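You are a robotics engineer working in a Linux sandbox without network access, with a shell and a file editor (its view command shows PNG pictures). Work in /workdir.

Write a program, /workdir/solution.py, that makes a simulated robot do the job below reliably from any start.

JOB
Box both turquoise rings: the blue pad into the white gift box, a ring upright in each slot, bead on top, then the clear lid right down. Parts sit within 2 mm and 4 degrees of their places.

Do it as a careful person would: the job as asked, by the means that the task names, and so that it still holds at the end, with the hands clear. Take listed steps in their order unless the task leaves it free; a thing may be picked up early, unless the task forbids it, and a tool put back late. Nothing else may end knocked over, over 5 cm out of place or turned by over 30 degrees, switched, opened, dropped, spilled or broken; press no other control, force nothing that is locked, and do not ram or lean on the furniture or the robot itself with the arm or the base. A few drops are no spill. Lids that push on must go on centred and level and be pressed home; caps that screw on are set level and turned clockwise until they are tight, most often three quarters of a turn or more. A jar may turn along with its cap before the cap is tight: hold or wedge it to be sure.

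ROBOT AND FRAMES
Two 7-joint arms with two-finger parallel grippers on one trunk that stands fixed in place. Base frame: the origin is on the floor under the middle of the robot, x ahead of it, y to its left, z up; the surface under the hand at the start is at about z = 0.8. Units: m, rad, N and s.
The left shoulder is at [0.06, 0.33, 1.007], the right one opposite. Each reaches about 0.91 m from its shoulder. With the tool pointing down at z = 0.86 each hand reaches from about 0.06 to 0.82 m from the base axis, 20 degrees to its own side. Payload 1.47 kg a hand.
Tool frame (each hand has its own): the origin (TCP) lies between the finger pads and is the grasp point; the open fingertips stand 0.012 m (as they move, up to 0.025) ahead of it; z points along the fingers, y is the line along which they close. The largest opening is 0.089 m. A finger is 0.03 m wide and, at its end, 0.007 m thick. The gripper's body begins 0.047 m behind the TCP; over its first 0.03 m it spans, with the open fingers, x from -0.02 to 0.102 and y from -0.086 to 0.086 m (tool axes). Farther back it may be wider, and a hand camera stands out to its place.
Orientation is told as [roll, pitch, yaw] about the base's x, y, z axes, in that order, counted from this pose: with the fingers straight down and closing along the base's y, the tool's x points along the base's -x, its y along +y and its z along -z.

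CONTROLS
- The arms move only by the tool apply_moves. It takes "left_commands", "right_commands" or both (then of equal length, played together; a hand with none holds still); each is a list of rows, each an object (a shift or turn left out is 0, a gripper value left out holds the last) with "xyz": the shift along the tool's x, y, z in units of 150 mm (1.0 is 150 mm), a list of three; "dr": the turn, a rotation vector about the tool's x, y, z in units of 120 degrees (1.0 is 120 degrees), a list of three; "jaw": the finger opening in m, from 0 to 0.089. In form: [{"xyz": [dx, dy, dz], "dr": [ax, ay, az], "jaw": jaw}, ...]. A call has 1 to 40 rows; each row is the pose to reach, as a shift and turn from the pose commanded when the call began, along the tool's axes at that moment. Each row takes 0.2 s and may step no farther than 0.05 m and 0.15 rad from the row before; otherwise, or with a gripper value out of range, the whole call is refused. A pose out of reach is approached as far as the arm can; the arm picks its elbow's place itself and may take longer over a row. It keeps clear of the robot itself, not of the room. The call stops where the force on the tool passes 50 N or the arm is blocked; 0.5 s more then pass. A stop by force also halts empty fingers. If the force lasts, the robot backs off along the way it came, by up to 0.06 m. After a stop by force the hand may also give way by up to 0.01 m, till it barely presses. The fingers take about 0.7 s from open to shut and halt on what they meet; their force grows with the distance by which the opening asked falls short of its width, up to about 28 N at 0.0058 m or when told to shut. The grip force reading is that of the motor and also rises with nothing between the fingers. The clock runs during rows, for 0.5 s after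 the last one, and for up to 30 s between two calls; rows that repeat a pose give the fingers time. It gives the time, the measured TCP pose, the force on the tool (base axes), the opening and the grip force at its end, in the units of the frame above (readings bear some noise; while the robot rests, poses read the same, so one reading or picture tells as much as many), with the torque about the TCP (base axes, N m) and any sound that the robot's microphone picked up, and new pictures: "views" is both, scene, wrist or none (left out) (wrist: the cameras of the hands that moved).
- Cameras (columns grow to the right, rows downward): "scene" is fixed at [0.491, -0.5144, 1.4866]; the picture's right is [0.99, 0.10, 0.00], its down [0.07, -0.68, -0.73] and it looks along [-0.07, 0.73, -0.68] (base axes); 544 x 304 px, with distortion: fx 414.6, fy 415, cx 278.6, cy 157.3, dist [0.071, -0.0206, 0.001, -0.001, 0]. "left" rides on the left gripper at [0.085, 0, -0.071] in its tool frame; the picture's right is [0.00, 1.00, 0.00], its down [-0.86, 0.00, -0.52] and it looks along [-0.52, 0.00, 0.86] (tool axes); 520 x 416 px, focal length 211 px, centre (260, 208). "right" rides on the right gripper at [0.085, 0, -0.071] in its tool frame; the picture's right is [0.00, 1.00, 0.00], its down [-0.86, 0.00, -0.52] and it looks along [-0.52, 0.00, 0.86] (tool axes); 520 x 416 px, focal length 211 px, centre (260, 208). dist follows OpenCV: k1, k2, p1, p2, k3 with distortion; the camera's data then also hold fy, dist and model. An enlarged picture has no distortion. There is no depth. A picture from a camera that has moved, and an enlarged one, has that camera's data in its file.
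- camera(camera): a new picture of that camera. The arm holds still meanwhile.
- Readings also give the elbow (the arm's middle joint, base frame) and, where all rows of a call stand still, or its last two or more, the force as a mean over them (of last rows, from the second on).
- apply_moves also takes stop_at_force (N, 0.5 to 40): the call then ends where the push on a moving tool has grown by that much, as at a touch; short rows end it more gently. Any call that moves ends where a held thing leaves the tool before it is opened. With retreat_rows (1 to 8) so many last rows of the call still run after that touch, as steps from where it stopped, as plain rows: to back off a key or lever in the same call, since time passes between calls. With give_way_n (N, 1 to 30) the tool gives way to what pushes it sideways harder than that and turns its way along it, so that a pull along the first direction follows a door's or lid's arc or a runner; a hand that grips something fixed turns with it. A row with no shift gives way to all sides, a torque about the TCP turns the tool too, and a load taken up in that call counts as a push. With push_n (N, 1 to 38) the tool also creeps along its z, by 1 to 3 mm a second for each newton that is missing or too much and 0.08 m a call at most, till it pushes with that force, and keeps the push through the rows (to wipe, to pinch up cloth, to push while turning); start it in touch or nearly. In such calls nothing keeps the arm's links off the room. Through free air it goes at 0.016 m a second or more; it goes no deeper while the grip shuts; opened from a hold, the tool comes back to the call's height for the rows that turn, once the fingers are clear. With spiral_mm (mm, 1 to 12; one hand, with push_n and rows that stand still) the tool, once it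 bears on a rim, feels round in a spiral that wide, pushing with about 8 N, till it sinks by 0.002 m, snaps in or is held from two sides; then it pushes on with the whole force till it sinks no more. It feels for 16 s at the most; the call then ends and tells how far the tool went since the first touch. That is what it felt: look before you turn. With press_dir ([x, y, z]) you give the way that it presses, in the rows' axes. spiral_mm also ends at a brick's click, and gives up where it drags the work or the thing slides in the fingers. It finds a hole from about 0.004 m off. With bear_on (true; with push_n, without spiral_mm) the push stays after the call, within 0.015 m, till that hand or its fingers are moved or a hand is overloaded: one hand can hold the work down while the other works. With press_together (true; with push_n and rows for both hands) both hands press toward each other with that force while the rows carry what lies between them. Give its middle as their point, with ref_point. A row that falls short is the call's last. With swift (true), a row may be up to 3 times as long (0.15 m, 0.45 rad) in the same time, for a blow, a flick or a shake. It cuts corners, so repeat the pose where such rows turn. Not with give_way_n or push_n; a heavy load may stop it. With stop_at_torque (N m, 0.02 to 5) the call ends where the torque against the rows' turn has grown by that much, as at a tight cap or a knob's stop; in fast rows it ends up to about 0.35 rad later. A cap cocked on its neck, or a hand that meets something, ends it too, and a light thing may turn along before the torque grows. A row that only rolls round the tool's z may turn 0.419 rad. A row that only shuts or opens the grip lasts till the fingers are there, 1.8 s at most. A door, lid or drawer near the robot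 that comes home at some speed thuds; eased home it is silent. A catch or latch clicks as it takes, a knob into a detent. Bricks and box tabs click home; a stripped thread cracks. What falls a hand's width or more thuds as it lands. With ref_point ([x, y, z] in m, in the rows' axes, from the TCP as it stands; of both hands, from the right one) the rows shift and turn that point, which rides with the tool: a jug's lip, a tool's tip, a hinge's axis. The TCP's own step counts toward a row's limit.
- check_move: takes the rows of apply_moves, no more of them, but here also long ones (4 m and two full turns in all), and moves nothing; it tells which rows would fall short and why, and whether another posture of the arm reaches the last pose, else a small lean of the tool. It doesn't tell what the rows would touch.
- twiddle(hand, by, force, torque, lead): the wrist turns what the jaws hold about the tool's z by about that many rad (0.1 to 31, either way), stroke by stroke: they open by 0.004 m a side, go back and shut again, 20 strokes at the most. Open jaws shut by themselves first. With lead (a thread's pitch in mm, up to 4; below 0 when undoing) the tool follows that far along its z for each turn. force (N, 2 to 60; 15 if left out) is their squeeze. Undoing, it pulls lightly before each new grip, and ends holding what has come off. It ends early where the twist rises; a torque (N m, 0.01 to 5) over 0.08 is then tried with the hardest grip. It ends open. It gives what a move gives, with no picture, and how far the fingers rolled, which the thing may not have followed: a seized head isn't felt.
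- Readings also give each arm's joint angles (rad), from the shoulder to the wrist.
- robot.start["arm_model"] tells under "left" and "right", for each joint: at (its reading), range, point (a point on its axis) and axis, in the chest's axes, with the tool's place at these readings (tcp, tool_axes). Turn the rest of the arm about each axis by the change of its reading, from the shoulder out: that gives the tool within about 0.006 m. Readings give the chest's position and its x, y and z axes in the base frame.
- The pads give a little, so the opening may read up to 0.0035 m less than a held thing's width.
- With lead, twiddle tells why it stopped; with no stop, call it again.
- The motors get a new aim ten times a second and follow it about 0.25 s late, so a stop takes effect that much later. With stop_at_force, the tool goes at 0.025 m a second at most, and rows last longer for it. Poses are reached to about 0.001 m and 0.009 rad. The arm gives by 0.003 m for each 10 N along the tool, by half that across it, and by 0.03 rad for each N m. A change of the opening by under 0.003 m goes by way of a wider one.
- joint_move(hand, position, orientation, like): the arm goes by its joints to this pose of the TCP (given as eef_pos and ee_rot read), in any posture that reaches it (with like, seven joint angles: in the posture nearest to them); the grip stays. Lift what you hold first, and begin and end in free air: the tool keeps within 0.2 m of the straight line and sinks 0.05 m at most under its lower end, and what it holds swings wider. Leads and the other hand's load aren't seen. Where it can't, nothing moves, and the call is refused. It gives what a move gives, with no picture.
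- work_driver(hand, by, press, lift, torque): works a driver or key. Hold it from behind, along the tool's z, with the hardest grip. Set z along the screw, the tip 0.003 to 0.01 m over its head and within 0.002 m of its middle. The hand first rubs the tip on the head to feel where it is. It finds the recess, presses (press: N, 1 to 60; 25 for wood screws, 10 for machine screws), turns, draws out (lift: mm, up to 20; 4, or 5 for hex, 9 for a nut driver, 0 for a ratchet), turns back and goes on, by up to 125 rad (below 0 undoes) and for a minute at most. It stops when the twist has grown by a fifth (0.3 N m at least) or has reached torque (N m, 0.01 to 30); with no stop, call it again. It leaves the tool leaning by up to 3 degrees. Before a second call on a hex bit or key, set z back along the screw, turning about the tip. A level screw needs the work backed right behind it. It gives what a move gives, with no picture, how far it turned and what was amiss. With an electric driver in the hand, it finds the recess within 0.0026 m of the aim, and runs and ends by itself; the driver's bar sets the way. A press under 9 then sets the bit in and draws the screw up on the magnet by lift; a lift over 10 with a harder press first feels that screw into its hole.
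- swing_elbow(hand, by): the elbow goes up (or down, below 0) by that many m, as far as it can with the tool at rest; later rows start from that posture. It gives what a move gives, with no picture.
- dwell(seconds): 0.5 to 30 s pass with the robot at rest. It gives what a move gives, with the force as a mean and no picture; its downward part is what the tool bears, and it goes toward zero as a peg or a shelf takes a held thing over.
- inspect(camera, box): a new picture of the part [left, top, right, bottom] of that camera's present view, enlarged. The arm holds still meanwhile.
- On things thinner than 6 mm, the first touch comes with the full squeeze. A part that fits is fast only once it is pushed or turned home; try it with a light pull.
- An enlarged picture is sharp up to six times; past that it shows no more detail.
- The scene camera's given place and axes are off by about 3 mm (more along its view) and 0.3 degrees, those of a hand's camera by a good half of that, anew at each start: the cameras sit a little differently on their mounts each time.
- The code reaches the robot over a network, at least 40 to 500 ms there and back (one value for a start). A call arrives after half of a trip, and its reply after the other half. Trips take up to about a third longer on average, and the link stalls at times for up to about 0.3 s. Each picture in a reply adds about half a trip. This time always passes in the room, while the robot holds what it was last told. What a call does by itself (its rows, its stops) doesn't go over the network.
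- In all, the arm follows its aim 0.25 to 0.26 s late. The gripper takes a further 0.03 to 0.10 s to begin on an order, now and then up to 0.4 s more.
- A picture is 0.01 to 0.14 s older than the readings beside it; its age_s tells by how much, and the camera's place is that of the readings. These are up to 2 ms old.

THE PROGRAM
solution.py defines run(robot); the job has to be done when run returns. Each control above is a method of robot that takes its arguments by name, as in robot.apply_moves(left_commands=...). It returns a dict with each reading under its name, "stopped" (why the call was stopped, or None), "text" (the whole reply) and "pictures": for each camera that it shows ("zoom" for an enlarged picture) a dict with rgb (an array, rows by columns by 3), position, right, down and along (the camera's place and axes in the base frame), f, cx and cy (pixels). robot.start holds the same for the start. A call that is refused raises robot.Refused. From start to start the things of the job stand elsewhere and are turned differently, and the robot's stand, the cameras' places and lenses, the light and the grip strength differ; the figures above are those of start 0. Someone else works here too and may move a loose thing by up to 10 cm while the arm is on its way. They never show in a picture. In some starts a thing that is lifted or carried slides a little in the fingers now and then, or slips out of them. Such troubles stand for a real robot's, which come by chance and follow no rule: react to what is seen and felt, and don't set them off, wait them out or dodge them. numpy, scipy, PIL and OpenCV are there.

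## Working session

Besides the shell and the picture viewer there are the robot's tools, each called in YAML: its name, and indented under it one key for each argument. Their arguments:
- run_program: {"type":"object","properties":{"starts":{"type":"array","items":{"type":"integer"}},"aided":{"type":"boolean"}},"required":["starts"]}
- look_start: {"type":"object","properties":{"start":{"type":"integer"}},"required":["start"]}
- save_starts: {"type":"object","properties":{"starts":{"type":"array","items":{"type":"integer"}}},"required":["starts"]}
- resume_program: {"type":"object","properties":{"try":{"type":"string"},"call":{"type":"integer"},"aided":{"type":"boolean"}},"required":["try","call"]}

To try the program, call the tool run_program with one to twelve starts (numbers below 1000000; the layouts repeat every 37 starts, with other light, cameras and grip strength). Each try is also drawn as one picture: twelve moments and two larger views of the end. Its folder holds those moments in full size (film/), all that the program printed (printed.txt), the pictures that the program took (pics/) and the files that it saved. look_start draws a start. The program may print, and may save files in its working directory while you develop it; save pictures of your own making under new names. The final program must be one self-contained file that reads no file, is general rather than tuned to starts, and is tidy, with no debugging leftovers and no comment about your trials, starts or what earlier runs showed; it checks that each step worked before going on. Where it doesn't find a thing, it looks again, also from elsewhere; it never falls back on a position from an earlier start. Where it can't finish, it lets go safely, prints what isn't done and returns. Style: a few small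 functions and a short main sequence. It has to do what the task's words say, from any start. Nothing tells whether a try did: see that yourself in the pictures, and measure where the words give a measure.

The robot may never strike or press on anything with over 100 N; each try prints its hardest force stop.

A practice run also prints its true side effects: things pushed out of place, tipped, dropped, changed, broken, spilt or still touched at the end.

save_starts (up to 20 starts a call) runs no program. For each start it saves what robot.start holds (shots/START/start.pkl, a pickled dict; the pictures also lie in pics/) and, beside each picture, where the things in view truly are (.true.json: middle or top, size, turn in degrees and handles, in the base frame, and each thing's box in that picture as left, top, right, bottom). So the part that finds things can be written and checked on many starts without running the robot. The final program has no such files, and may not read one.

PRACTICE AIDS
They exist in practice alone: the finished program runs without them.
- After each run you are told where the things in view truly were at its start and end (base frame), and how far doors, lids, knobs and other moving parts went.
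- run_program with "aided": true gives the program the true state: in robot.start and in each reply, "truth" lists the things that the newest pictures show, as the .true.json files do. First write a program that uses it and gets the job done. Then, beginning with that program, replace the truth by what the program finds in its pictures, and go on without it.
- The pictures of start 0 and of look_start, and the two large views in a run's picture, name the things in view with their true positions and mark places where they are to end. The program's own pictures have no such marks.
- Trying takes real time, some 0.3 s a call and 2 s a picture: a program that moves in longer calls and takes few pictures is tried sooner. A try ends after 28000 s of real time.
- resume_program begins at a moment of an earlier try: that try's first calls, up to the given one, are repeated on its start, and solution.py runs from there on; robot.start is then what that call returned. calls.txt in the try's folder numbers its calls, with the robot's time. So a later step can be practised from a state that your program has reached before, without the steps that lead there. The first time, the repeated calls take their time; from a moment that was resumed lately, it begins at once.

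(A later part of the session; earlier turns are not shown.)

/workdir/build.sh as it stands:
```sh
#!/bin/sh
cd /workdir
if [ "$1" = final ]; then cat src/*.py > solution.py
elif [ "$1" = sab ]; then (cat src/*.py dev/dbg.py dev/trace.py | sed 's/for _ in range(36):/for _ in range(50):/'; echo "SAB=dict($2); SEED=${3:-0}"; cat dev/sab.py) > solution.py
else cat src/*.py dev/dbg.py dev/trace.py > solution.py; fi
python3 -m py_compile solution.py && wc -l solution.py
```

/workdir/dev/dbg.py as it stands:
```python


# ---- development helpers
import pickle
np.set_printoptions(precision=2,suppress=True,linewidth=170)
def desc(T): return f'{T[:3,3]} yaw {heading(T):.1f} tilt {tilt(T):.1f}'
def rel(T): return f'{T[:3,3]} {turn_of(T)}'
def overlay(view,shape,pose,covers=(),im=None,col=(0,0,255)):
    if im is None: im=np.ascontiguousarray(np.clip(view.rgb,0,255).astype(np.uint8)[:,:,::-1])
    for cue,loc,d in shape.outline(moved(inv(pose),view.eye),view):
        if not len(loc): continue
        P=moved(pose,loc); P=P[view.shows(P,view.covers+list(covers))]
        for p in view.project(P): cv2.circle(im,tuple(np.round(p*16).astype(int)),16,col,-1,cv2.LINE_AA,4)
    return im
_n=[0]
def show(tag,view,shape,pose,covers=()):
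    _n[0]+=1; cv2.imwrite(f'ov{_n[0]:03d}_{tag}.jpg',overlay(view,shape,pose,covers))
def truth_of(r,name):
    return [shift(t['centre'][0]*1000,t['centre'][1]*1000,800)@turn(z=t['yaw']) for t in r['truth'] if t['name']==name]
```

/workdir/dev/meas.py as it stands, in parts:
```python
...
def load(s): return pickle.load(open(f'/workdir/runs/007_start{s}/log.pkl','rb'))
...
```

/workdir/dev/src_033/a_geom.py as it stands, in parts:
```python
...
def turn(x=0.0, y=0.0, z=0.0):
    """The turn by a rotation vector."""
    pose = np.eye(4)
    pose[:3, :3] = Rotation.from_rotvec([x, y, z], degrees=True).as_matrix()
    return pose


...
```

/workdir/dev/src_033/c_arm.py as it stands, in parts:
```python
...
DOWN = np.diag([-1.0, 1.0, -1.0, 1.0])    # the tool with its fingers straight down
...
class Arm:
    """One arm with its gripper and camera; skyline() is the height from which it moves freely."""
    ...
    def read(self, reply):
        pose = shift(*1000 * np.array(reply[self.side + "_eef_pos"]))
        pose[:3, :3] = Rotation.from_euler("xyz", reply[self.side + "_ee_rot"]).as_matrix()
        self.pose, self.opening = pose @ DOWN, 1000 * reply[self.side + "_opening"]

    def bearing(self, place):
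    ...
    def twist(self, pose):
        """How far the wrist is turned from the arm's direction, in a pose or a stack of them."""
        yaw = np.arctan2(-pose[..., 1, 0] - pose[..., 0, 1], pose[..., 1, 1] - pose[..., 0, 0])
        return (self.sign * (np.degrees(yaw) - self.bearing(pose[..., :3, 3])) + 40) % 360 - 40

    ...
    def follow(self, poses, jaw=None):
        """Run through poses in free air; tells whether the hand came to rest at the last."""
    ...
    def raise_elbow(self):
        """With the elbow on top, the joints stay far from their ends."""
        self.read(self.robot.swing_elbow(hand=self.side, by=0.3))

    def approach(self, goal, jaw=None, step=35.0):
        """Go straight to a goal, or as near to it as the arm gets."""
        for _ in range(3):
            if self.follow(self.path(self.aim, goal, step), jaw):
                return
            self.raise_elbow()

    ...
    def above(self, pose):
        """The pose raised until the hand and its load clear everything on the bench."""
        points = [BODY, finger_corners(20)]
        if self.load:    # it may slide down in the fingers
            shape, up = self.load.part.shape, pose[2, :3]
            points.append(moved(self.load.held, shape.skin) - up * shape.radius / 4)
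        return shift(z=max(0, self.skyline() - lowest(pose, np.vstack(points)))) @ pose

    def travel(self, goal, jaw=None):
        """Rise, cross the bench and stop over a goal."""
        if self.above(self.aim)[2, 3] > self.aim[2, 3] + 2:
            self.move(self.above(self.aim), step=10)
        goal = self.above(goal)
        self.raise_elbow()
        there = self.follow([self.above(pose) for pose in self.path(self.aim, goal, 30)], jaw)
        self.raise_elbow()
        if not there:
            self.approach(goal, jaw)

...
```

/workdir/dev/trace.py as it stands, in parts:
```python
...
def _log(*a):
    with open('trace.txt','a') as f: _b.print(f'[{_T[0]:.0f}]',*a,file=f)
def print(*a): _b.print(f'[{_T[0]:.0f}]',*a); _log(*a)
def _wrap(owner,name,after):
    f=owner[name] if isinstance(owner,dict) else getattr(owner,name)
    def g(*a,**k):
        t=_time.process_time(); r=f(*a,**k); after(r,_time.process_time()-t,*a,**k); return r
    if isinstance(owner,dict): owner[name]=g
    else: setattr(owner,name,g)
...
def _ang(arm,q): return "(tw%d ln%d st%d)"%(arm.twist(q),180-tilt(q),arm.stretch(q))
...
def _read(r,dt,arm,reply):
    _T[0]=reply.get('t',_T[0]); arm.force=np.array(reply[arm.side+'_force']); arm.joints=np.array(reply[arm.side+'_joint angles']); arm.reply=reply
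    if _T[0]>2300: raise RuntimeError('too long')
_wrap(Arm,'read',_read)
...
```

```bash
cd /workdir; cat >> dev/trace.py <<'E'
_wrap(Arm,'travel',lambda r,dt,arm,*a,**k:_log('  joints',arm.side[0],arm.joints,'elbow',round(1000*arm.reply[arm.side+'_elbow'][2]),_ang(arm,arm.pose),arm.pose[:3,3].round()))
E
./build.sh; sed -i 's/if _T\[0\]>2300/if _T[0]>230/' solution.py; python3 - <<'E'
import pickle,glob
s=pickle.load(open(glob.glob('shots/*/start.pkl')[0],'rb'))
m=s['arm_model']['right']; print(m.keys() if isinstance(m,dict) else m[0]); print([ (j['range']) for j in (m['joints'] if isinstance(m,dict) else m)])
import numpy as np
for side in('left','right'):
    J=np.array([pickle.load(open(f,'rb'))[side+'_joint angles'] for f in glob.glob('shots/*/start.pkl')]); print(side,len(J),J.min(0),J.max(0))
E
```

```text
1662 solution.py
dict_keys(['at', 'range', 'point', 'axis', 'slides', 'tcp', 'tool_axes'])Traceback (most recent call last):
  File "<stdin>", line 3, in <module>
KeyError: 'joints'
```

run_program:
  starts: [157]
  aided: true

```text
start 157: the program ran to its end; ended at 232 s after 237 calls; force stops 0; side effects: none; picture: runs/036_start157/film.png
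truly, at the start (base frame, m): gift box middle [0.584, -0.171, 0.809], turned -68.0 degrees; slotted pad middle [0.655, -0.012, 0.81], turned 12.0 degrees; turquoise ring middle [0.424, -0.16, 0.804], turned -4.0 degrees; turquoise ring middle [0.495, -0.093, 0.82], turned -109.0 degrees; clear lid middle [0.543, -0.281, 0.817], turned 112.0 degrees; lamp shade middle [0.617, -0.593, 1.149], turned to 0.0 degrees (shut -40.0, open 40.0); side nippers middle [0.477, -0.494, 0.806], turned 92.0 degrees; drying cloth middle [0.551, 0.153, 0.801]; ring holder middle [0.475, -0.086, 0.809], turned -109.0 degrees; side nippers handle middle [0.514, -0.499, 0.806], turned to 25.0 degrees (shut 25.0, open 0.0); round-nose pliers handle middle [0.674, -0.499, 0.806], turned to 18.3 degrees (shut 18.0, open 0.0); round-nose pliers middle [0.704, -0.474, 0.805], turned -32.0 degrees; flat-nose pliers middle [0.689, -0.582, 0.805], turned -6.0 degrees; crimping pliers middle [0.548, -0.688, 0.805], turned 10.0 degrees; upper lamp arm middle [0.669, -0.717, 1.232], turned to -0.1 degrees (shut -25.0, open 30.0); flat-nose pliers handle middle [0.676, -0.613, 0.806], turned to 13.4 degrees (shut 13.0, open 0.0)
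truly, at the end (base frame, m): gift box middle [0.584, -0.171, 0.809], turned -68.0 degrees; slotted pad middle [0.655, -0.012, 0.81], turned 12.0 degrees; turquoise ring middle [0.424, -0.16, 0.804], turned -4.0 degrees; turquoise ring middle [0.495, -0.093, 0.82], turned -109.0 degrees; clear lid middle [0.543, -0.281, 0.817], turned 112.0 degrees; side nippers middle [0.477, -0.494, 0.806], turned 92.0 degrees; ring holder middle [0.475, -0.086, 0.809], turned -109.0 degrees; drying cloth middle [0.551, 0.153, 0.801]; side nippers handle middle [0.514, -0.499, 0.806], turned to 25.0 degrees (shut 25.0, open 0.0); lamp shade middle [0.617, -0.593, 1.149], turned to 0.0 degrees (shut -40.0, open 40.0); round-nose pliers handle middle [0.674, -0.499, 0.806], turned to 18.3 degrees (shut 18.0, open 0.0); round-nose pliers middle [0.704, -0.474, 0.805], turned -32.0 degrees
truly, parts that move: lamp shade turns from -40 (shut) to 40 (open) degrees: 0 at the start, 0 to 0 on the way, 0 at the end; side nippers handle turns from 25 (shut) to 0 (open) degrees: 25 at the start, 25 to 25 on the way, 25 at the end; round-nose pliers handle turns from 18 (shut) to 0 (open) degrees: 18.3 at the start, 18.3 to 18.3 on the way, 18.3 at the end; upper lamp arm turns from -25 (shut) to 30 (open) degrees: -0.1 at the start, -0.1 to -0.1 on the way, -0.1 at the end; flat-nose pliers handle turns from 13 (shut) to 0 (open) degrees: 13.4 at the start, 13.4 to 13.4 on the way, 13.4 at the end
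Traceback (most recent call last):
  File "solution.py", line 1659, in run
    try: _run(robot)
         ~~~~^^^^^^^
  File "solution.py", line 1557, in run
    if advance(bench):
       ~~~~~~~^^^^^^^
  File "solution.py", line 1538, in advance
    transfer(bench, part, seats_of(bench, part))
    ~~~~~~~~^^^^^^^^^^^^^^^^^^^^^^^^^^^^^^^^^^^^
  File "solution.py", line 1454, in transfer
    route = choose(bench, part, seats)
  File "solution.py", line 1602, in g
    t=_time.process_time(); r=f(*a,**k); after(r,_time.process_time()-t,*a,**k); return r
                              ~^^^^^^^^
  File "solution.py", line 1312, in choose
    if bench.use(route.arm).reaches([shift(z=z) @ end for end in ends for z in (45, 0, 45)]):
       ~~~~~~~~~^^^^^^^^^^^
  File "solution.py", line 931, in use
    other.travel(other.rest, WIDE)
    ~~~~~~~~~~~~^^^^^^^^^^^^^^^^^^
  File "solution.py", line 1602, in g
    t=_time.process_time(); r=f(*a,**k); after(r,_time.process_time()-t,*a,**k); return r
                              ~^^^^^^^^
  File "solution.py", line 814, in travel
    there = self.follow([self.above(pose) for pose in self.path(self.aim, goal, 30)], jaw)
  File "solution.py", line 771, in follow
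    end = self.play(poses[first:first + 20], jaw)
  File "solution.py", line 1602, in g
    t=_time.process_time(); r=f(*a,**k); after(r,_time.process_time()-t,*a,**k); return r
                              ~^^^^^^^^
  File "solution.py", line 761, in play
    self.read(reply)
    ~~~~~~~~~^^^^^^^
  File "solution.py", line 1602, in g
    t=_time.process_time(); r=f(*a,**k); after(r,_time.process_time()-t,*a,**k); return r
                                         ~~~~~^^^^^^^^^^^^^^^^^^^^^^^^^^^^^^^^^
  File "solution.py", line 1611, in _read
    if _T[0]>230: raise RuntimeError('too long')
                  ^^^^^^^^^^^^^^^^^^^^^^^^^^^^^^
RuntimeError: too long
```

```bash
cd /workdir; grep -E "joints r|STOP|fit ring" runs/036_start157/trace.txt | cut -c1-190 | head -30; grep -E "joints l" runs/036_start157/trace.txt | cut -c1-150 | head -8; python3 - <<'E'
import pickle,glob,numpy as np
S=[pickle.load(open(f,'rb')) for f in glob.glob('shots/*/start.pkl')]
print(S[0]['arm_model']['right']['range'])
for side in('left','right'):
    J=np.array([s[side+'_joint angles'] for s in S]); print(side,len(J),J.min(0),J.max(0))
E
```

```text
[10]   joints r [-1.43 -0.72  1.46  1.76  0.72  1.5   3.06] elbow 1230 (tw25 ln0 st496) [ 510. -110. 1018.]
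[18]   joints r [-1.44 -0.73  1.46  1.75  0.73  1.51  3.06] elbow 1228 (tw25 ln0 st497) [ 510. -110. 1020.]
[45]   joints r [-1.5  -0.55  1.87  2.04  0.62  1.03  3.05] elbow 1247 (tw19 ln0 st437) [496. -93. 877.]
[48]   STOP short ['right hand out of reach, approached as far as the arm can: row 4 (row 4: joint 7 at its end (1 is at the shoulder); short by 0.0 m and 0.087 rad)'] [-1.5  -1.58  1.27  1.
[51]   STOP short ['right hand out of reach, approached as far as the arm can: row 1 (row 1: joint 7 at its end (1 is at the shoulder); short by 0.0 m and 0.122 rad)'] [-1.54 -1.7   1.19  1.
[52]   STOP short ['right hand out of reach, approached as far as the arm can: row 1 (row 1: joint 7 at its end (1 is at the shoulder); short by 0.001 m and 0.14 rad)'] [-1.54 -1.7   1.2   1
[54]   STOP short ['right hand out of reach, approached as far as the arm can: row 1 (row 1: joint 7 at its end (1 is at the shoulder); short by 0.0 m and 0.122 rad)'] [-1.54 -1.68  1.21  1.
[55]   joints r [-1.54 -1.68  1.21  1.95  1.53  1.95  3.06] elbow 996 (tw43 ln0 st437) [496. -92. 876.]
[55]   fit ring [494.3  -93.09 816.93] yaw 69.7 tilt 0.0 [494.3  -93.09 829.73] q 1.0 1.8s
[59]   STOP short ['right hand out of reach, approached as far as the arm can: row 1 (row 1: joint 7 at its end (1 is at the shoulder); short by 0.022 m and 0.105 rad)'] [-1.54 -1.7   1.19  
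[61]   STOP short ['right hand out of reach, approached as far as the arm can: row 1 (row 1: joint 7 at its end (1 is at the shoulder); short by 0.023 m and 0.105 rad)'] [-1.53 -1.68  1.21  
[63]   STOP short ['right hand out of reach, approached as far as the arm can: row 1 (row 1: joint 7 at its end (1 is at the shoulder); short by 0.02 m and 0.105 rad)'] [-1.54 -1.7   1.19  1
[65]   STOP short ['right hand out of reach, approached as far as the arm can: row 1 (row 1: joint 7 at its end (1 is at the shoulder); short by 0.022 m and 0.105 rad)'] [-1.53 -1.69  1.21  
[66]   joints r [-1.53 -1.69  1.21  1.97  1.53  1.96  3.06] elbow 993 (tw43 ln0 st433) [491. -94. 874.]
[68]   STOP short ['right hand out of reach, approached as far as the arm can: row 1 (row 1: joint 7 at its end (1 is at the shoulder); short by 0.005 m and 0.122 rad)'] [-1.53 -1.69  1.21  
[70]   STOP short ['right hand out of reach, approached as far as the arm can: row 1 (row 1: joint 7 at its end (1 is at the shoulder); short by 0.005 m and 0.122 rad)'] [-1.53 -1.69  1.21  
[72]   STOP short ['right hand out of reach, approached as far as the arm can: row 1 (row 1: joint 7 at its end (1 is at the shoulder); short by 0.005 m and 0.122 rad)'] [-1.53 -1.69  1.21  
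[74]   STOP short ['right hand out of reach, approached as far as the arm can: row 1 (row 1: joint 7 at its end (1 is at the shoulder); short by 0.005 m and 0.122 rad)'] [-1.53 -1.69  1.21  
[74]   joints r [-1.53 -1.69  1.21  1.97  1.53  1.96  3.06] elbow 993 (tw43 ln0 st433) [491. -94. 874.]
[74]   fit ring False False q 0.0 0.0s
[77]   STOP short ['right hand out of reach, approached as far as the arm can: row 1 (row 1: joint 7 at its end (1 is at the shoulder); short by 0.003 m and 0.122 rad)'] [-1.53 -1.69  1.21  
[78]   STOP short ['right hand out of reach, approached as far as the arm can: row 1 (row 1: joint 7 at its end (1 is at the shoulder); short by 0.003 m and 0.122 rad)'] [-1.53 -1.69  1.21  
[80]   STOP short ['right hand out of reach, approached as far as the arm can: row 1 (row 1: joint 7 at its end (1 is at the shoulder); short by 0.003 m and 0.122 rad)'] [-1.53 -1.69  1.21  
[82]   STOP short ['right hand out of reach, approached as far as the arm can: row 1 (row 1: joint 7 at its end (1 is at the shoulder); short by 0.003 m and 0.122 rad)'] [-1.53 -1.69  1.21  
[83]   joints r [-1.53 -1.69  1.21  1.97  1.53  1.96  3.06] elbow 993 (tw43 ln0 st433) [491. -94. 874.]
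[83]   fit ring False False q 0.0 0.0s
[83]   fit ring False False q 0.0 0.0s
[89]   joints r [-0.96 -0.89  0.69  2.3   0.51  1.59  3.03] elbow 1224 (tw25 ln0 st369) [ 360. -300. 1051.]
[126]   fit ring [ 423.6  -163.19  802.83] yaw 176.9 tilt 81.0 [ 424.29 -150.57  804.83] q 0.78 1.5s
[139]   joints r [-2.   -0.9   1.72  1.23  0.89  1.67  3.05] elbow 1183 (tw20 ln0 st586) [ 620. -110. 1020.]
[5]   joints l [ 0.44 -0.64 -0.25  2.35 -0.15  1.41 -2.53] elbow 1271 (tw25 ln0 st365) [ 360.  300. 1048.]
[94]   joints l [ 0.62  0.08 -0.18  1.8   0.01  1.26 -2.72] elbow 1295 (tw25 ln0 st497) [ 510.  111. 1019.]
[102]   joints l [ 0.62  0.08 -0.18  1.8   0.01  1.26 -2.72] elbow 1295 (tw25 ln0 st497) [ 510.  111. 1019.]
[120]   joints l [ 0.84  0.5   0.09  1.64 -0.05  1.02 -2.77] elbow 1240 (tw20 ln0 st529) [ 422. -138.  877.]
[126]   joints l [ 1.04  0.5  -0.16  1.64  0.09  1.01 -1.28] elbow 1240 (tw110 ln0 st529) [ 423. -139.  877.]
[134]   joints l [ 0.42 -0.63 -0.24  2.34 -0.14  1.42 -2.55] elbow 1274 (tw25 ln0 st368) [ 361.  301. 1051.]
[159]   joints l [ 0.51  0.46 -0.19  1.28  0.08  1.41 -2.84] elbow 1248 (tw20 ln0 st587) [ 620.  110. 1021.]
[172]   joints l [ 0.43 -0.63 -0.25  2.34 -0.15  1.42 -2.54] elbow 1273 (tw25 ln0 st368) [ 361.  300. 1050.]
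[[-3.05433, 3.05433], [-2.02458, 2.05949], [-3.05433, 3.05433], [-0.05236, 3.15905], [-3.05433, 3.05433], [-1.65806, 3.10669], [-3.05433, 3.05433]]
left 37 [ 0.607 -0.798 -0.864  1.772 -0.534  1.26  -2.759] [ 1.482  0.082  0.143  2.229  0.031  1.656 -2.3  ]
right 37 [ 0.531 -0.869 -0.923  1.885 -0.576  1.34  -2.611] [ 1.599 -0.086  0.     2.217  0.     1.772 -2.4  ]
```

save_starts:
  starts: [157,120,46,83,194,117,156,158,159,160,161,162,163,164,165,166,167,168,169,171]

```text
shots/157: start.pkl, pics/000_scene.true.json, pics/000_right.true.json, pics/000_left.true.json
shots/120: start.pkl, pics/000_scene.true.json, pics/000_right.true.json, pics/000_left.true.json
shots/46: start.pkl, pics/000_scene.true.json, pics/000_right.true.json, pics/000_left.true.json
shots/83: start.pkl, pics/000_scene.true.json, pics/000_right.true.json, pics/000_left.true.json
shots/194: start.pkl, pics/000_scene.true.json, pics/000_right.true.json, pics/000_left.true.json
shots/117: start.pkl, pics/000_scene.true.json, pics/000_right.true.json, pics/000_left.true.json
shots/156: start.pkl, pics/000_scene.true.json, pics/000_right.true.json, pics/000_left.true.json
shots/158: start.pkl, pics/000_scene.true.json, pics/000_right.true.json, pics/000_left.true.json
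shots/159: start.pkl, pics/000_scene.true.json, pics/000_right.true.json, pics/000_left.true.json
shots/160: start.pkl, pics/000_scene.true.json, pics/000_right.true.json, pics/000_left.true.json
shots/161: start.pkl, pics/000_scene.true.json, pics/000_right.true.json, pics/000_left.true.json
shots/162: start.pkl, pics/000_scene.true.json, pics/000_right.true.json, pics/000_left.true.json
shots/163: start.pkl, pics/000_scene.true.json, pics/000_right.true.json, pics/000_left.true.json
shots/164: start.pkl, pics/000_scene.true.json, pics/000_right.true.json, pics/000_left.true.json
shots/165: start.pkl, pics/000_scene.true.json, pics/000_right.true.json, pics/000_left.true.json
shots/166: start.pkl, pics/000_scene.true.json, pics/000_right.true.json, pics/000_left.true.json
shots/167: start.pkl, pics/000_scene.true.json, pics/000_right.true.json, pics/000_left.true.json
shots/168: start.pkl, pics/000_scene.true.json, pics/000_right.true.json, pics/000_left.true.json
shots/169: start.pkl, pics/000_scene.true.json, pics/000_right.true.json, pics/000_left.true.json
shots/171: start.pkl, pics/000_scene.true.json, pics/000_right.true.json, pics/000_left.true.json
```

```bash
cd /workdir; head -4 runs/036_start157/trace.txt | cut -c1-200; head -8 runs/036_start157/calls.txt | tr '\n' ';'; echo; python3 - <<'E'
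import pickle,glob,numpy as np
for n in (157,9,120,46,83,194,117):
    s=pickle.load(open(f'shots/{n}/start.pkl','rb')); print(n,s['right_joint angles'],s['right_eef_pos'],s['right_ee_rot'],s['right_elbow'])
S={f.split('/')[1]:pickle.load(open(f,'rb')) for f in glob.glob('shots/*/start.pkl')}
for side in('left','right'):
    J=np.array([s[side+'_joint angles'] for s in S.values()]); print(side,len(J),J.min(0),J.max(0))
E
```

```text
[5]   joints l [ 0.44 -0.64 -0.25  2.35 -0.15  1.41 -2.53] elbow 1271 (tw25 ln0 st365) [ 360.  300. 1048.]
[10]   joints r [-1.43 -0.72  1.46  1.76  0.72  1.5   3.06] elbow 1230 (tw25 ln0 st496) [ 510. -110. 1018.]
[14] cal right True [ 84.2    1.17 -70.26]
[18]   joints r [-1.44 -0.73  1.46  1.75  0.73  1.51  3.06] elbow 1228 (tw25 ln0 st497) [ 510. -110. 1020.]
1 1.0 s swing_elbow;2 3.7 s apply_moves;3 4.8 s swing_elbow;4 6.2 s swing_elbow;5 9.5 s apply_moves;6 10.4 s swing_elbow;7 12.1 s apply_moves;8 12.2 s inspect;
157 [-1.077, -0.525, 0.679, 2.042, 0.319, 1.525, 2.66] [0.421, -0.3901, 1.0919] [0.0, 0.0, 0.0] [0.0353, -0.2144, 1.2824]
9 [1.29, -0.719, -0.721, 2.149, -0.449, 1.574, -2.436] [0.3887, -0.2511, 1.0778] [0.0, 0.0, 0.0] [0.0507, -0.4981, 1.2538]
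120 [1.328, -0.813, -0.67, 2.035, -0.478, 1.775, -2.416] [0.3683, -0.2802, 1.1278] [0.0, 0.0, 0.0] [0.0452, -0.517, 1.2385]
46 [1.312, -0.838, -0.674, 2.087, -0.489, 1.744, -2.412] [0.3669, -0.2815, 1.114] [0.002, -0.002, 0.0] [0.0451, -0.5202, 1.2347]
83 [1.281, -0.787, -0.693, 2.14, -0.471, 1.649, -2.431] [0.3766, -0.2693, 1.0914] [0.0, 0.0, 0.0] [0.0443, -0.5094, 1.2428]
194 [1.15, -0.428, -0.944, 2.039, -0.349, 1.375, -2.819] [0.4732, -0.3229, 1.0449] [0.0, 0.0, 0.0] [0.061, -0.4341, 1.2867]
117 [1.461, -0.344, -0.867, 2.005, -0.265, 1.372, -2.464] [0.4379, -0.1499, 1.0527] [0.0, 0.0, 0.0] [0.0949, -0.4005, 1.2934]
left 57 [ 0.569 -0.798 -0.885  1.772 -0.534  1.26  -2.759] [ 1.482  0.082  0.248  2.229  0.058  1.667 -2.3  ]
right 57 [-1.077 -0.869 -0.962  1.805 -0.613  1.328 -2.819] [ 1.599 -0.086  0.679  2.217  0.319  1.775  2.66 ]
```

```bash
cd /workdir; python3 - <<'E'
p='src/c_arm.py'; s=open(p).read()
old='''        self.pose, self.opening = pose @ DOWN, 1000 * reply[self.side + "_opening"]
'''
new=old+'''        self.last_joint = np.degrees(reply[self.side + "_joint angles"][-1])
'''
assert old in s; s=s.replace(old,new)
old='''    def approach(self, goal'''
new='''    def unwind(self):
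        """The last joint should read about 180 less than the twist, and not a full turn more."""
        if self.last_joint > self.twist(self.pose):
            self.follow([self.aim @ turn(z=self.sign * angle) for angle in range(7, 180, 7)])

'''+old
assert old in s; s=s.replace(old,new)
old='''        goal = self.above(goal)
        self.raise_elbow()
'''
new='''        goal = self.above(goal)
        self.unwind()
        self.raise_elbow()
'''
assert old in s; s=s.replace(old,new); open(p,'w').write(s)
import pickle,glob,numpy as np
R=[]
for f in glob.glob('shots/*/start.pkl'):
    s=pickle.load(open(f,'rb')); n=int(f.split('/')[1])
    for side,sg in(('left',1),('right',-1)):
        x,y,_=s[side+'_eef_pos']; R.append((round(-sg*np.degrees(np.arctan2(y-.33*sg,x-.06))),side[0],n,n%37,s[side+'_joint angles'][-1]))
print(sorted(R)[:24])
E
cat >> dev/trace.py <<'E'
_uw=Arm.unwind; _dev=[]
def _unw(arm):
    _log('  wind',arm.side[0],round(arm.last_joint-arm.twist(arm.pose)+180))
    if arm.last_joint>arm.twist(arm.pose): _log('STOP unwind',arm.side)
    _uw(arm)
Arm.unwind=_unw
E
./build.sh
```

```text
[(-9, 'r', 157, 9, 2.66), (1, 'r', 194, 9, -2.819), (8, 'r', 10, 10, -2.429), (9, 'r', 30, 30, -2.402), (9, 'r', 46, 9, -2.412), (9, 'r', 120, 9, -2.416), (9, 'r', 158, 10, -2.431), (10, 'r', 13, 13, -2.405), (10, 'r', 162, 14, -2.396), (11, 'r', 14, 14, -2.426), (11, 'r', 83, 9, -2.431), (11, 'r', 163, 15, -2.44), (12, 'r', 19, 19, -2.435), (13, 'r', 9, 9, -2.436), (13, 'r', 32, 32, -2.428), (14, 'l', 0, 0, -2.759), (14, 'l', 36, 36, -2.344), (14, 'r', 159, 11, -2.431), (15, 'l', 1, 1, -2.347), (15, 'l', 25, 25, -2.752), (16, 'r', 2, 2, -2.431), (16, 'r', 7, 7, -2.431), (16, 'r', 34, 34, -2.429), (16, 'r', 160, 12, -2.423)]
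1675 solution.py
```

save_starts:
  starts: [231,268,305,342,379,416,453,490,527,564,601,638,195,232,269,306,215,252,185,222]

```text
shots/231: start.pkl, pics/000_scene.true.json, pics/000_right.true.json, pics/000_left.true.json
shots/268: start.pkl, pics/000_scene.true.json, pics/000_right.true.json, pics/000_left.true.json
shots/305: start.pkl, pics/000_scene.true.json, pics/000_right.true.json, pics/000_left.true.json
shots/342: start.pkl, pics/000_scene.true.json, pics/000_right.true.json, pics/000_left.true.json
shots/379: start.pkl, pics/000_scene.true.json, pics/000_right.true.json, pics/000_left.true.json
shots/416: start.pkl, pics/000_scene.true.json, pics/000_right.true.json, pics/000_left.true.json
shots/453: start.pkl, pics/000_scene.true.json, pics/000_right.true.json, pics/000_left.true.json
shots/490: start.pkl, pics/000_scene.true.json, pics/000_right.true.json, pics/000_left.true.json
shots/527: start.pkl, pics/000_scene.true.json, pics/000_right.true.json, pics/000_left.true.json
shots/564: start.pkl, pics/000_scene.true.json, pics/000_right.true.json, pics/000_left.true.json
shots/601: start.pkl, pics/000_scene.true.json, pics/000_right.true.json, pics/000_left.true.json
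shots/638: start.pkl, pics/000_scene.true.json, pics/000_right.true.json, pics/000_left.true.json
shots/195: start.pkl, pics/000_scene.true.json, pics/000_right.true.json, pics/000_left.true.json
shots/232: start.pkl, pics/000_scene.true.json, pics/000_right.true.json, pics/000_left.true.json
shots/269: start.pkl, pics/000_scene.true.json, pics/000_right.true.json, pics/000_left.true.json
shots/306: start.pkl, pics/000_scene.true.json, pics/000_right.true.json, pics/000_left.true.json
shots/215: start.pkl, pics/000_scene.true.json, pics/000_right.true.json, pics/000_left.true.json
shots/252: start.pkl, pics/000_scene.true.json, pics/000_right.true.json, pics/000_left.true.json
shots/185: start.pkl, pics/000_scene.true.json, pics/000_right.true.json, pics/000_left.true.json
shots/222: start.pkl, pics/000_scene.true.json, pics/000_right.true.json, pics/000_left.true.json
```

```bash
cd /workdir; python3 - <<'E'
import pickle,glob,numpy as np
R=[]
for f in glob.glob('shots/*/start.pkl'):
    s=pickle.load(open(f,'rb')); n=int(f.split('/')[1])
    for side,sg in(('left',1),('right',-1)):
        x,y,_=s[side+'_eef_pos']; R.append((round(-sg*np.degrees(np.arctan2(y-.33*sg,x-.06))),side[0],n,s[side+'_joint angles'][-1]))
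print(sorted(R)[:12], [r for r in R if r[3]>0])
E
```

```text
[(-11, 'r', 527, 2.697), (-9, 'r', 157, 2.66), (-8, 'r', 269, 2.759), (1, 'r', 194, -2.819), (1, 'r', 268, 2.7), (5, 'r', 490, -2.695), (7, 'r', 379, -2.353), (8, 'r', 10, -2.429), (8, 'r', 231, -2.419), (8, 'r', 342, -2.412), (9, 'r', 30, -2.402), (9, 'r', 46, -2.412)] [(1, 'r', 268, 2.7), (-9, 'r', 157, 2.66), (-11, 'r', 527, 2.697), (-8, 'r', 269, 2.759)]
```

run_program:
  starts: [157,268,269,527,194]

```text
start 157: the program ran to its end; ended at 878 s after 530 calls; force stops 0; side effects: none; picture: runs/039_start157/film.png
truly, at the start (base frame, m): gift box middle [0.584, -0.171, 0.809], turned -68.0 degrees; slotted pad middle [0.655, -0.012, 0.81], turned 12.0 degrees; turquoise ring middle [0.424, -0.16, 0.804], turned -4.0 degrees; turquoise ring middle [0.495, -0.093, 0.82], turned -109.0 degrees; clear lid middle [0.543, -0.281, 0.817], turned 112.0 degrees; lamp shade middle [0.617, -0.593, 1.149], turned to 0.0 degrees (shut -40.0, open 40.0); side nippers middle [0.477, -0.494, 0.806], turned 92.0 degrees; drying cloth middle [0.551, 0.153, 0.801]; ring holder middle [0.475, -0.086, 0.809], turned -109.0 degrees; side nippers handle middle [0.514, -0.499, 0.806], turned to 25.0 degrees (shut 25.0, open 0.0); round-nose pliers handle middle [0.674, -0.499, 0.806], turned to 18.3 degrees (shut 18.0, open 0.0); round-nose pliers middle [0.704, -0.474, 0.805], turned -32.0 degrees; flat-nose pliers middle [0.689, -0.582, 0.805], turned -6.0 degrees; crimping pliers middle [0.548, -0.688, 0.805], turned 10.0 degrees; upper lamp arm middle [0.669, -0.717, 1.232], turned to -0.1 degrees (shut -25.0, open 30.0); flat-nose pliers handle middle [0.676, -0.613, 0.806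], turned to 13.4 degrees (shut 13.0, open 0.0)
truly, at the end (base frame, m): gift box middle [0.583, -0.171, 0.809], turned -66.0 degrees; slotted pad middle [0.583, -0.171, 0.814], turned 114.0 degrees; turquoise ring middle [0.574, -0.176, 0.826], turned 113.0 degrees; turquoise ring middle [0.592, -0.167, 0.826], turned -67.0 degrees; clear lid middle [0.582, -0.172, 0.829], turned 114.0 degrees; side nippers middle [0.477, -0.494, 0.806], turned 92.0 degrees; ring holder middle [0.473, -0.087, 0.809], turned -110.0 degrees; drying cloth middle [0.551, 0.153, 0.801]; side nippers handle middle [0.514, -0.499, 0.806], turned to 25.0 degrees (shut 25.0, open 0.0); lamp shade middle [0.617, -0.593, 1.149], turned to 0.0 degrees (shut -40.0, open 40.0); round-nose pliers handle middle [0.674, -0.499, 0.806], turned to 18.3 degrees (shut 18.0, open 0.0); round-nose pliers middle [0.704, -0.474, 0.805], turned -32.0 degrees
truly, parts that move: lamp shade turns from -40 (shut) to 40 (open) degrees: 0 at the start, 0 to 0 on the way, 0 at the end; side nippers handle turns from 25 (shut) to 0 (open) degrees: 25 at the start, 25 to 25 on the way, 25 at the end; round-nose pliers handle turns from 18 (shut) to 0 (open) degrees: 18.3 at the start, 18.3 to 18.3 on the way, 18.3 at the end; upper lamp arm turns from -25 (shut) to 30 (open) degrees: -0.1 at the start, -0.1 to -0.1 on the way, -0.1 at the end; flat-nose pliers handle turns from 13 (shut) to 0 (open) degrees: 13.4 at the start, 13.4 to 13.4 on the way, 13.4 at the end
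[110] Trouble: the pad has slipped out of the fingers
[499] Trouble: the second ring would not go into its place
[878] Both rings are boxed.

start 268: the program ran to its end; ended at 562 s after 336 calls; force stops 0; side effects: none; picture: runs/039_start268/film.png
truly, at the start (base frame, m): gift box middle [0.584, -0.171, 0.809], turned -68.0 degrees; slotted pad middle [0.655, -0.012, 0.81], turned 12.0 degrees; turquoise ring middle [0.424, -0.16, 0.804], turned -4.0 degrees; turquoise ring middle [0.495, -0.093, 0.82], turned -109.0 degrees; clear lid middle [0.542, -0.281, 0.817], turned 112.0 degrees; side nippers middle [0.476, -0.494, 0.806], turned 92.0 degrees; side nippers handle middle [0.514, -0.499, 0.806], turned to 25.0 degrees (shut 25.0, open 0.0); ring holder middle [0.475, -0.086, 0.809], turned -109.0 degrees; drying cloth middle [0.551, 0.153, 0.801]; round-nose pliers handle middle [0.674, -0.5, 0.806], turned to 18.3 degrees (shut 18.0, open 0.0); round-nose pliers middle [0.704, -0.474, 0.805], turned -32.0 degrees; flat-nose pliers middle [0.689, -0.582, 0.805], turned -6.0 degrees
truly, at the end (base frame, m): gift box middle [0.587, -0.17, 0.809], turned -67.0 degrees; slotted pad middle [0.587, -0.17, 0.814], turned -67.0 degrees; turquoise ring middle [0.577, -0.174, 0.826], turned -67.0 degrees; turquoise ring middle [0.596, -0.166, 0.826], turned -65.0 degrees; clear lid middle [0.587, -0.17, 0.829], turned 113.0 degrees; side nippers middle [0.476, -0.494, 0.806], turned 92.0 degrees; ring holder middle [0.473, -0.086, 0.809], turned -109.0 degrees; drying cloth middle [0.551, 0.153, 0.801]; side nippers handle middle [0.514, -0.499, 0.806], turned to 25.0 degrees (shut 25.0, open 0.0); round-nose pliers handle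 middle [0.674, -0.5, 0.806], turned to 18.3 degrees (shut 18.0, open 0.0); round-nose pliers middle [0.704, -0.474, 0.805], turned -32.0 degrees
truly, parts that move: side nippers handle turns from 25 (shut) to 0 (open) degrees: 25 at the start, 25 to 25 on the way, 25 at the end; round-nose pliers handle turns from 18 (shut) to 0 (open) degrees: 18.3 at the start, 18.3 to 18.3 on the way, 18.3 at the end
[562] Both rings are boxed.

start 269: the program ran to its end; ended at 411 s after 279 calls; force stops 0; side effects: none; picture: runs/039_start269/film.png
truly, at the start (base frame, m): gift box middle [0.648, -0.158, 0.809], turned -95.0 degrees; slotted pad middle [0.513, 0.037, 0.81], turned 98.0 degrees; turquoise ring middle [0.548, -0.241, 0.813], turned 98.0 degrees; turquoise ring middle [0.608, -0.008, 0.813], turned 132.0 degrees; clear lid middle [0.478, -0.242, 0.817], turned -34.0 degrees; side nippers middle [0.477, -0.444, 0.806], turned 92.0 degrees; side nippers handle middle [0.514, -0.449, 0.806], turned to 25.0 degrees (shut 25.0, open 0.0); round-nose pliers handle middle [0.674, -0.449, 0.806], turned to 18.3 degrees (shut 18.0, open 0.0); round-nose pliers middle [0.704, -0.424, 0.805], turned -32.0 degrees; flat-nose pliers middle [0.689, -0.532, 0.805], turned -6.0 degrees; crimping pliers middle [0.548, -0.638, 0.805], turned 10.0 degrees; ring holder middle [0.47, -0.067, 0.809], turned -90.0 degrees; flat-nose pliers handle middle [0.676, -0.563, 0.806], turned to 13.4 degrees (shut 13.0, open 0.0); crimping pliers handle middle [0.547, -0.667, 0.805], turned to 15.8 degrees (shut 16.0, open 0.0); nylon-jaw pliers middle [0.692, -0.605, 0.806], turned 7.0 degrees; silver wire spool middle [0.811, -0.372, 0.828], turned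 -90.0 degrees
truly, at the end (base frame, m): gift box middle [0.649, -0.157, 0.809], turned -96.0 degrees; slotted pad middle [0.649, -0.157, 0.814], turned 84.0 degrees; turquoise ring middle [0.66, -0.158, 0.826], turned 84.0 degrees; turquoise ring middle [0.639, -0.155, 0.826], turned 84.0 degrees; clear lid middle [0.649, -0.157, 0.829], turned -6.0 degrees; side nippers middle [0.477, -0.444, 0.806], turned 92.0 degrees; side nippers handle middle [0.514, -0.449, 0.806], turned to 25.0 degrees (shut 25.0, open 0.0); drying cloth middle [0.551, 0.203, 0.801]; ring holder middle [0.47, -0.067, 0.809], turned -90.0 degrees; round-nose pliers handle middle [0.674, -0.449, 0.806], turned to 18.3 degrees (shut 18.0, open 0.0); round-nose pliers middle [0.704, -0.424, 0.805], turned -32.0 degrees
truly, parts that move: side nippers handle turns from 25 (shut) to 0 (open) degrees: 25 at the start, 25 to 25 on the way, 25 at the end; round-nose pliers handle turns from 18 (shut) to 0 (open) degrees: 18.3 at the start, 18.3 to 18.3 on the way, 18.3 at the end; flat-nose pliers handle turns from 13 (shut) to 0 (open) degrees: 13.4 at the start, 13.4 to 13.4 on the way, 13.4 at the end; crimping pliers handle turns from 16 (shut) to 0 (open) degrees: 15.8 at the start, 15.8 to 15.8 on the way, 15.8 at the end
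[100] Trouble: the pad is not where it was
[411] Both rings are boxed.

start 527: the program ran to its end; ended at 499 s after 343 calls; force stops 0; side effects: none; picture: runs/039_start527/film.png
truly, at the start (base frame, m): gift box middle [0.584, -0.171, 0.809], turned -68.0 degrees; slotted pad middle [0.655, -0.012, 0.81], turned 12.0 degrees; turquoise ring middle [0.424, -0.16, 0.804], turned -4.0 degrees; turquoise ring middle [0.495, -0.093, 0.82], turned -109.0 degrees; clear lid middle [0.543, -0.281, 0.817], turned 112.0 degrees; side nippers middle [0.477, -0.494, 0.806], turned 92.0 degrees; side nippers handle middle [0.514, -0.499, 0.806], turned to 25.0 degrees (shut 25.0, open 0.0); ring holder middle [0.475, -0.086, 0.809], turned -109.0 degrees; drying cloth middle [0.551, 0.153, 0.801]; round-nose pliers handle middle [0.674, -0.499, 0.806], turned to 18.3 degrees (shut 18.0, open 0.0); round-nose pliers middle [0.704, -0.474, 0.805], turned -32.0 degrees; flat-nose pliers middle [0.689, -0.582, 0.805], turned -6.0 degrees; crimping pliers middle [0.548, -0.688, 0.805], turned 10.0 degrees; flat-nose pliers handle middle [0.676, -0.613, 0.806], turned to 13.4 degrees (shut 13.0, open 0.0); crimping pliers handle middle [0.547, -0.717, 0.805], turned to 15.8 degrees (shut 16.0, open 0.0); nylon-jaw pliers middle [0.692, -0.655, 0.806], turned 7.0 degrees
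truly, at the end (base frame, m): gift box middle [0.586, -0.171, 0.809], turned -68.0 degrees; slotted pad middle [0.586, -0.171, 0.814], turned -69.0 degrees; turquoise ring middle [0.576, -0.174, 0.826], turned -71.0 degrees; turquoise ring middle [0.596, -0.167, 0.826], turned -69.0 degrees; clear lid middle [0.587, -0.171, 0.829], turned 112.0 degrees; side nippers middle [0.477, -0.494, 0.806], turned 92.0 degrees; ring holder middle [0.475, -0.084, 0.809], turned -112.0 degrees; drying cloth middle [0.551, 0.153, 0.801]; side nippers handle middle [0.514, -0.499, 0.806], turned to 25.0 degrees (shut 25.0, open 0.0); round-nose pliers handle middle [0.674, -0.499, 0.806], turned to 18.3 degrees (shut 18.0, open 0.0); round-nose pliers middle [0.704, -0.474, 0.805], turned -32.0 degrees
truly, parts that move: side nippers handle turns from 25 (shut) to 0 (open) degrees: 25 at the start, 25 to 25 on the way, 25 at the end; round-nose pliers handle turns from 18 (shut) to 0 (open) degrees: 18.3 at the start, 18.3 to 18.3 on the way, 18.3 at the end; flat-nose pliers handle turns from 13 (shut) to 0 (open) degrees: 13.4 at the start, 13.4 to 13.4 on the way, 13.4 at the end; crimping pliers handle turns from 16 (shut) to 0 (open) degrees: 15.8 at the start, 15.8 to 15.8 on the way, 15.8 at the end
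[499] Both rings are boxed.

start 194: the program ran to its end; ended at 412 s after 281 calls; force stops 0; side effects: none; picture: runs/039_start194/film.png
truly, at the start (base frame, m): gift box middle [0.584, -0.171, 0.809], turned -68.0 degrees; slotted pad middle [0.655, -0.012, 0.81], turned 12.0 degrees; turquoise ring middle [0.424, -0.16, 0.804], turned -4.0 degrees; turquoise ring middle [0.495, -0.093, 0.82], turned -109.0 degrees; clear lid middle [0.542, -0.281, 0.817], turned 112.0 degrees; side nippers middle [0.476, -0.494, 0.806], turned 92.0 degrees; side nippers handle middle [0.514, -0.499, 0.806], turned to 25.0 degrees (shut 25.0, open 0.0); lamp shade middle [0.617, -0.593, 1.149], turned to 0.0 degrees (shut -40.0, open 40.0); ring holder middle [0.475, -0.086, 0.809], turned -109.0 degrees; round-nose pliers middle [0.704, -0.474, 0.805], turned -32.0 degrees; round-nose pliers handle middle [0.674, -0.5, 0.806], turned to 18.3 degrees (shut 18.0, open 0.0); silver wire spool middle [0.811, -0.372, 0.828], turned -90.0 degrees; flat-nose pliers middle [0.689, -0.582, 0.805], turned -6.0 degrees; buffing block middle [0.796, -0.214, 0.824]; silver wire spool middle [0.811, -0.422, 0.828], turned -90.0 degrees; wooden block middle [0.806, -0.224, 0.808], turned -86.0 degrees
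truly, at the end (base frame, m): gift box middle [0.585, -0.171, 0.809], turned -68.0 degrees; slotted pad middle [0.586, -0.17, 0.814], turned -68.0 degrees; turquoise ring middle [0.576, -0.174, 0.826], turned -68.0 degrees; turquoise ring middle [0.595, -0.166, 0.826], turned -68.0 degrees; clear lid middle [0.586, -0.171, 0.829], turned 112.0 degrees; side nippers middle [0.476, -0.494, 0.806], turned 92.0 degrees; ring holder middle [0.472, -0.088, 0.809], turned -111.0 degrees; drying cloth middle [0.551, 0.153, 0.801]; side nippers handle middle [0.514, -0.499, 0.806], turned to 25.0 degrees (shut 25.0, open 0.0); lamp shade middle [0.617, -0.593, 1.149], turned to 0.0 degrees (shut -40.0, open 40.0); round-nose pliers handle middle [0.674, -0.5, 0.806], turned to 18.3 degrees (shut 18.0, open 0.0); round-nose pliers middle [0.704, -0.474, 0.805], turned -32.0 degrees
truly, parts that move: side nippers handle turns from 25 (shut) to 0 (open) degrees: 25 at the start, 25 to 25 on the way, 25 at the end; lamp shade turns from -40 (shut) to 40 (open) degrees: 0 at the start, 0 to 0 on the way, 0 at the end; round-nose pliers handle turns from 18 (shut) to 0 (open) degrees: 18.3 at the start, 18.3 to 18.3 on the way, 18.3 at the end
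[412] Both rings are boxed.
```

```bash
cd /workdir; sh dev/sum2.sh runs/037_* | cut -c1-200; for d in runs/037_*; do echo $d $(grep -c check_move $d/calls.txt) wind: $(grep " wind" $d/trace.txt | awk '{print $NF}' | sort -n | sed -n '1p;$p' ) second: $(grep " wind" $d/trace.txt | awk '{print $NF}' | sort -n | tail -2 | head -1) elbow min $(grep " joints " $d/trace.txt | sed -E 's/.*elbow ([0-9]+).*/\1/' | sort -n | head -1); grep "joints r" $d/trace.txt | head -1; done
```

```text
== runs/037_*
runs/037_* wind: second: elbow minTraceback (most recent call last):
  File "<stdin>", line 3, in <module>
FileNotFoundError: [Errno 2] No such file or directory: 'runs/037_*/trace.txt'
grep: runs/037_*/calls.txt: No such file or directory
grep: runs/037_*/trace.txt: No such file or directory
grep: runs/037_*/trace.txt: No such file or directory
grep: runs/037_*/trace.txt: No such file or directory
grep: runs/037_*/trace.txt: No such file or directory
```

```bash
cd /workdir; sh dev/sum2.sh runs/039_* | cut -c1-200; for d in runs/039_*; do echo $d checks $(grep -c check_move $d/calls.txt) wind: $(grep " wind" $d/trace.txt | awk '{print $NF}' | sort -n | sed -n '1p;$p' ) second: $(grep " wind" $d/trace.txt | awk '{print $NF}' | sort -n | tail -2 | head -1) elbow min $(grep " joints " $d/trace.txt | sed -E 's/.*elbow ([0-9]+).*/\1/' | sort -n | head -1); grep "joints r" $d/trace.txt | head -1; done
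```

```text
== runs/039_start157
[5] STOP unwind right
[84] pad>box r w45 gc0 l4/3: DROP [110]d has slipped out of the fingers;
[141] pad>box r w45 gc0 l0/0: hand(-0.6 0.2 -5.4|1 0 -0 q0.98)
[234] second>ring holder l w15 gc23 l51/30: s7.1 s7.2 s7.1 s2.7
[367] second>pad r w11 gc0 l0/0: hand(-0.9 -0.0 -1.1|0 -0 -4 q0.84) s11.0 s10.5 s9.2 s10.8 s5.6 s13.1 [499]ring would not go into its place; s11.4
[562] first>pad r w11 gc0 l0/0: s1.9 NS(0.3 -0.1 0.3|0 -0 5)
[622] first>pad r w11 gc0 l0/0: hand(-0.4 -0.4 -0.2|-2 0 -3 q0.9) s2.5
[707] second>pad l w15 gc27 l56/24:
[817] lid>box r w58 gc0 l0/0: s1.8 [877]   STOP? joints left [-2.87  0.62  3.01  2.34 -0.07  1.41 -2.62] [878] Both rings are boxed.
== runs/039_start194
[64] pad>box r w45 gc0 l4/4: s1.6
[117] first>pad r w11 gc0 l0/0: s2.0
[188] second>ring holder l w15 gc23 l51/30: s6.0 s1.3
[272] second>pad r w11 gc0 l0/0:
[353] lid>box r w58 gc0 l0/0: s1.8 [412] Both rings are boxed.
== runs/039_start268
[5] STOP unwind right
[90] pad>box r w45 gc0 l4/3:
[155] first>pad r w11 gc0 l0/0: s2.4
[226] second>ring holder l w15 gc23 l51/30: s6.9 s6.7 s6.9 s1.6
[350] second>pad r w11 gc0 l0/0: NS(0.2 0.6 0.4|0 0 -4)
[415] first>pad r w15 gc19 l0/0:
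[496] lid>box r w58 gc0 l0/0: s1.4 s5.0 [562] Both rings are boxed.
== runs/039_start269
[5] STOP unwind right
[94] pad>box r w45 gc0 l0/0: [100]the pad is not where it was;
[164] pad>box r w45 gc0 l0/0:
[220] second>pad r w11 gc0 l0/0:
[276] first>pad r w11 gc0 l0/0: s2.8
[348] lid>box r w58 gc0 l0/0: [411] Both rings are boxed.
== runs/039_start527
[4] STOP unwind right
[75] pad>box r w45 gc0 l4/3:
[128] first>pad r w11 gc0 l0/0: s12.8 s2.3
[214] second>ring holder l w15 gc23 l51/30:
[297] second>pad r w11 gc0 l0/0: s2.5 NS(0.3 -0.1 0.1|0 0 4)
[353] second>pad r w15 gc19 l0/0: s3.0
[440] lid>box r w58 gc0 l0/0: s2.2 s4.5 [499] Both rings are boxed.
runs/039_start157 checks 13 wind: -114 342 second: 41 elbow min [877] STOP? joints left [-2.87 0.62 3.01 2.34 -0.07 1.41 -2.62]
[20]   joints r [ 0.12  0.09  0.35  1.79 -0.03  1.27 -2.68] elbow 1296 (tw25 ln0 st499) [ 510. -109. 1019.]
runs/039_start194 checks 7 wind: -80 34 second: 33 elbow min 1186
[9]   joints r [ 0.74  0.08 -0.3   1.79  0.02  1.27 -2.72] elbow 1296 (tw25 ln0 st499) [ 510. -110. 1020.]
runs/039_start268 checks 8 wind: -80 333 second: 35 elbow min 1181
[21]   joints r [ 0.05  0.08  0.42  1.8  -0.04  1.27 -2.68] elbow 1292 (tw24 ln0 st497) [ 509. -111. 1020.]
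runs/039_start269 checks 5 wind: -9 346 second: 9 elbow min 1203
[20]   joints r [-0.02  0.09  0.5   1.79 -0.04  1.27 -2.67] elbow 1297 (tw25 ln0 st498) [ 509. -109. 1019.]
runs/039_start527 checks 8 wind: -79 345 second: 34 elbow min 1185
[20]   joints r [ 0.04  0.08  0.43  1.8  -0.04  1.27 -2.68] elbow 1293 (tw24 ln0 st497) [ 510. -110. 1021.]
```

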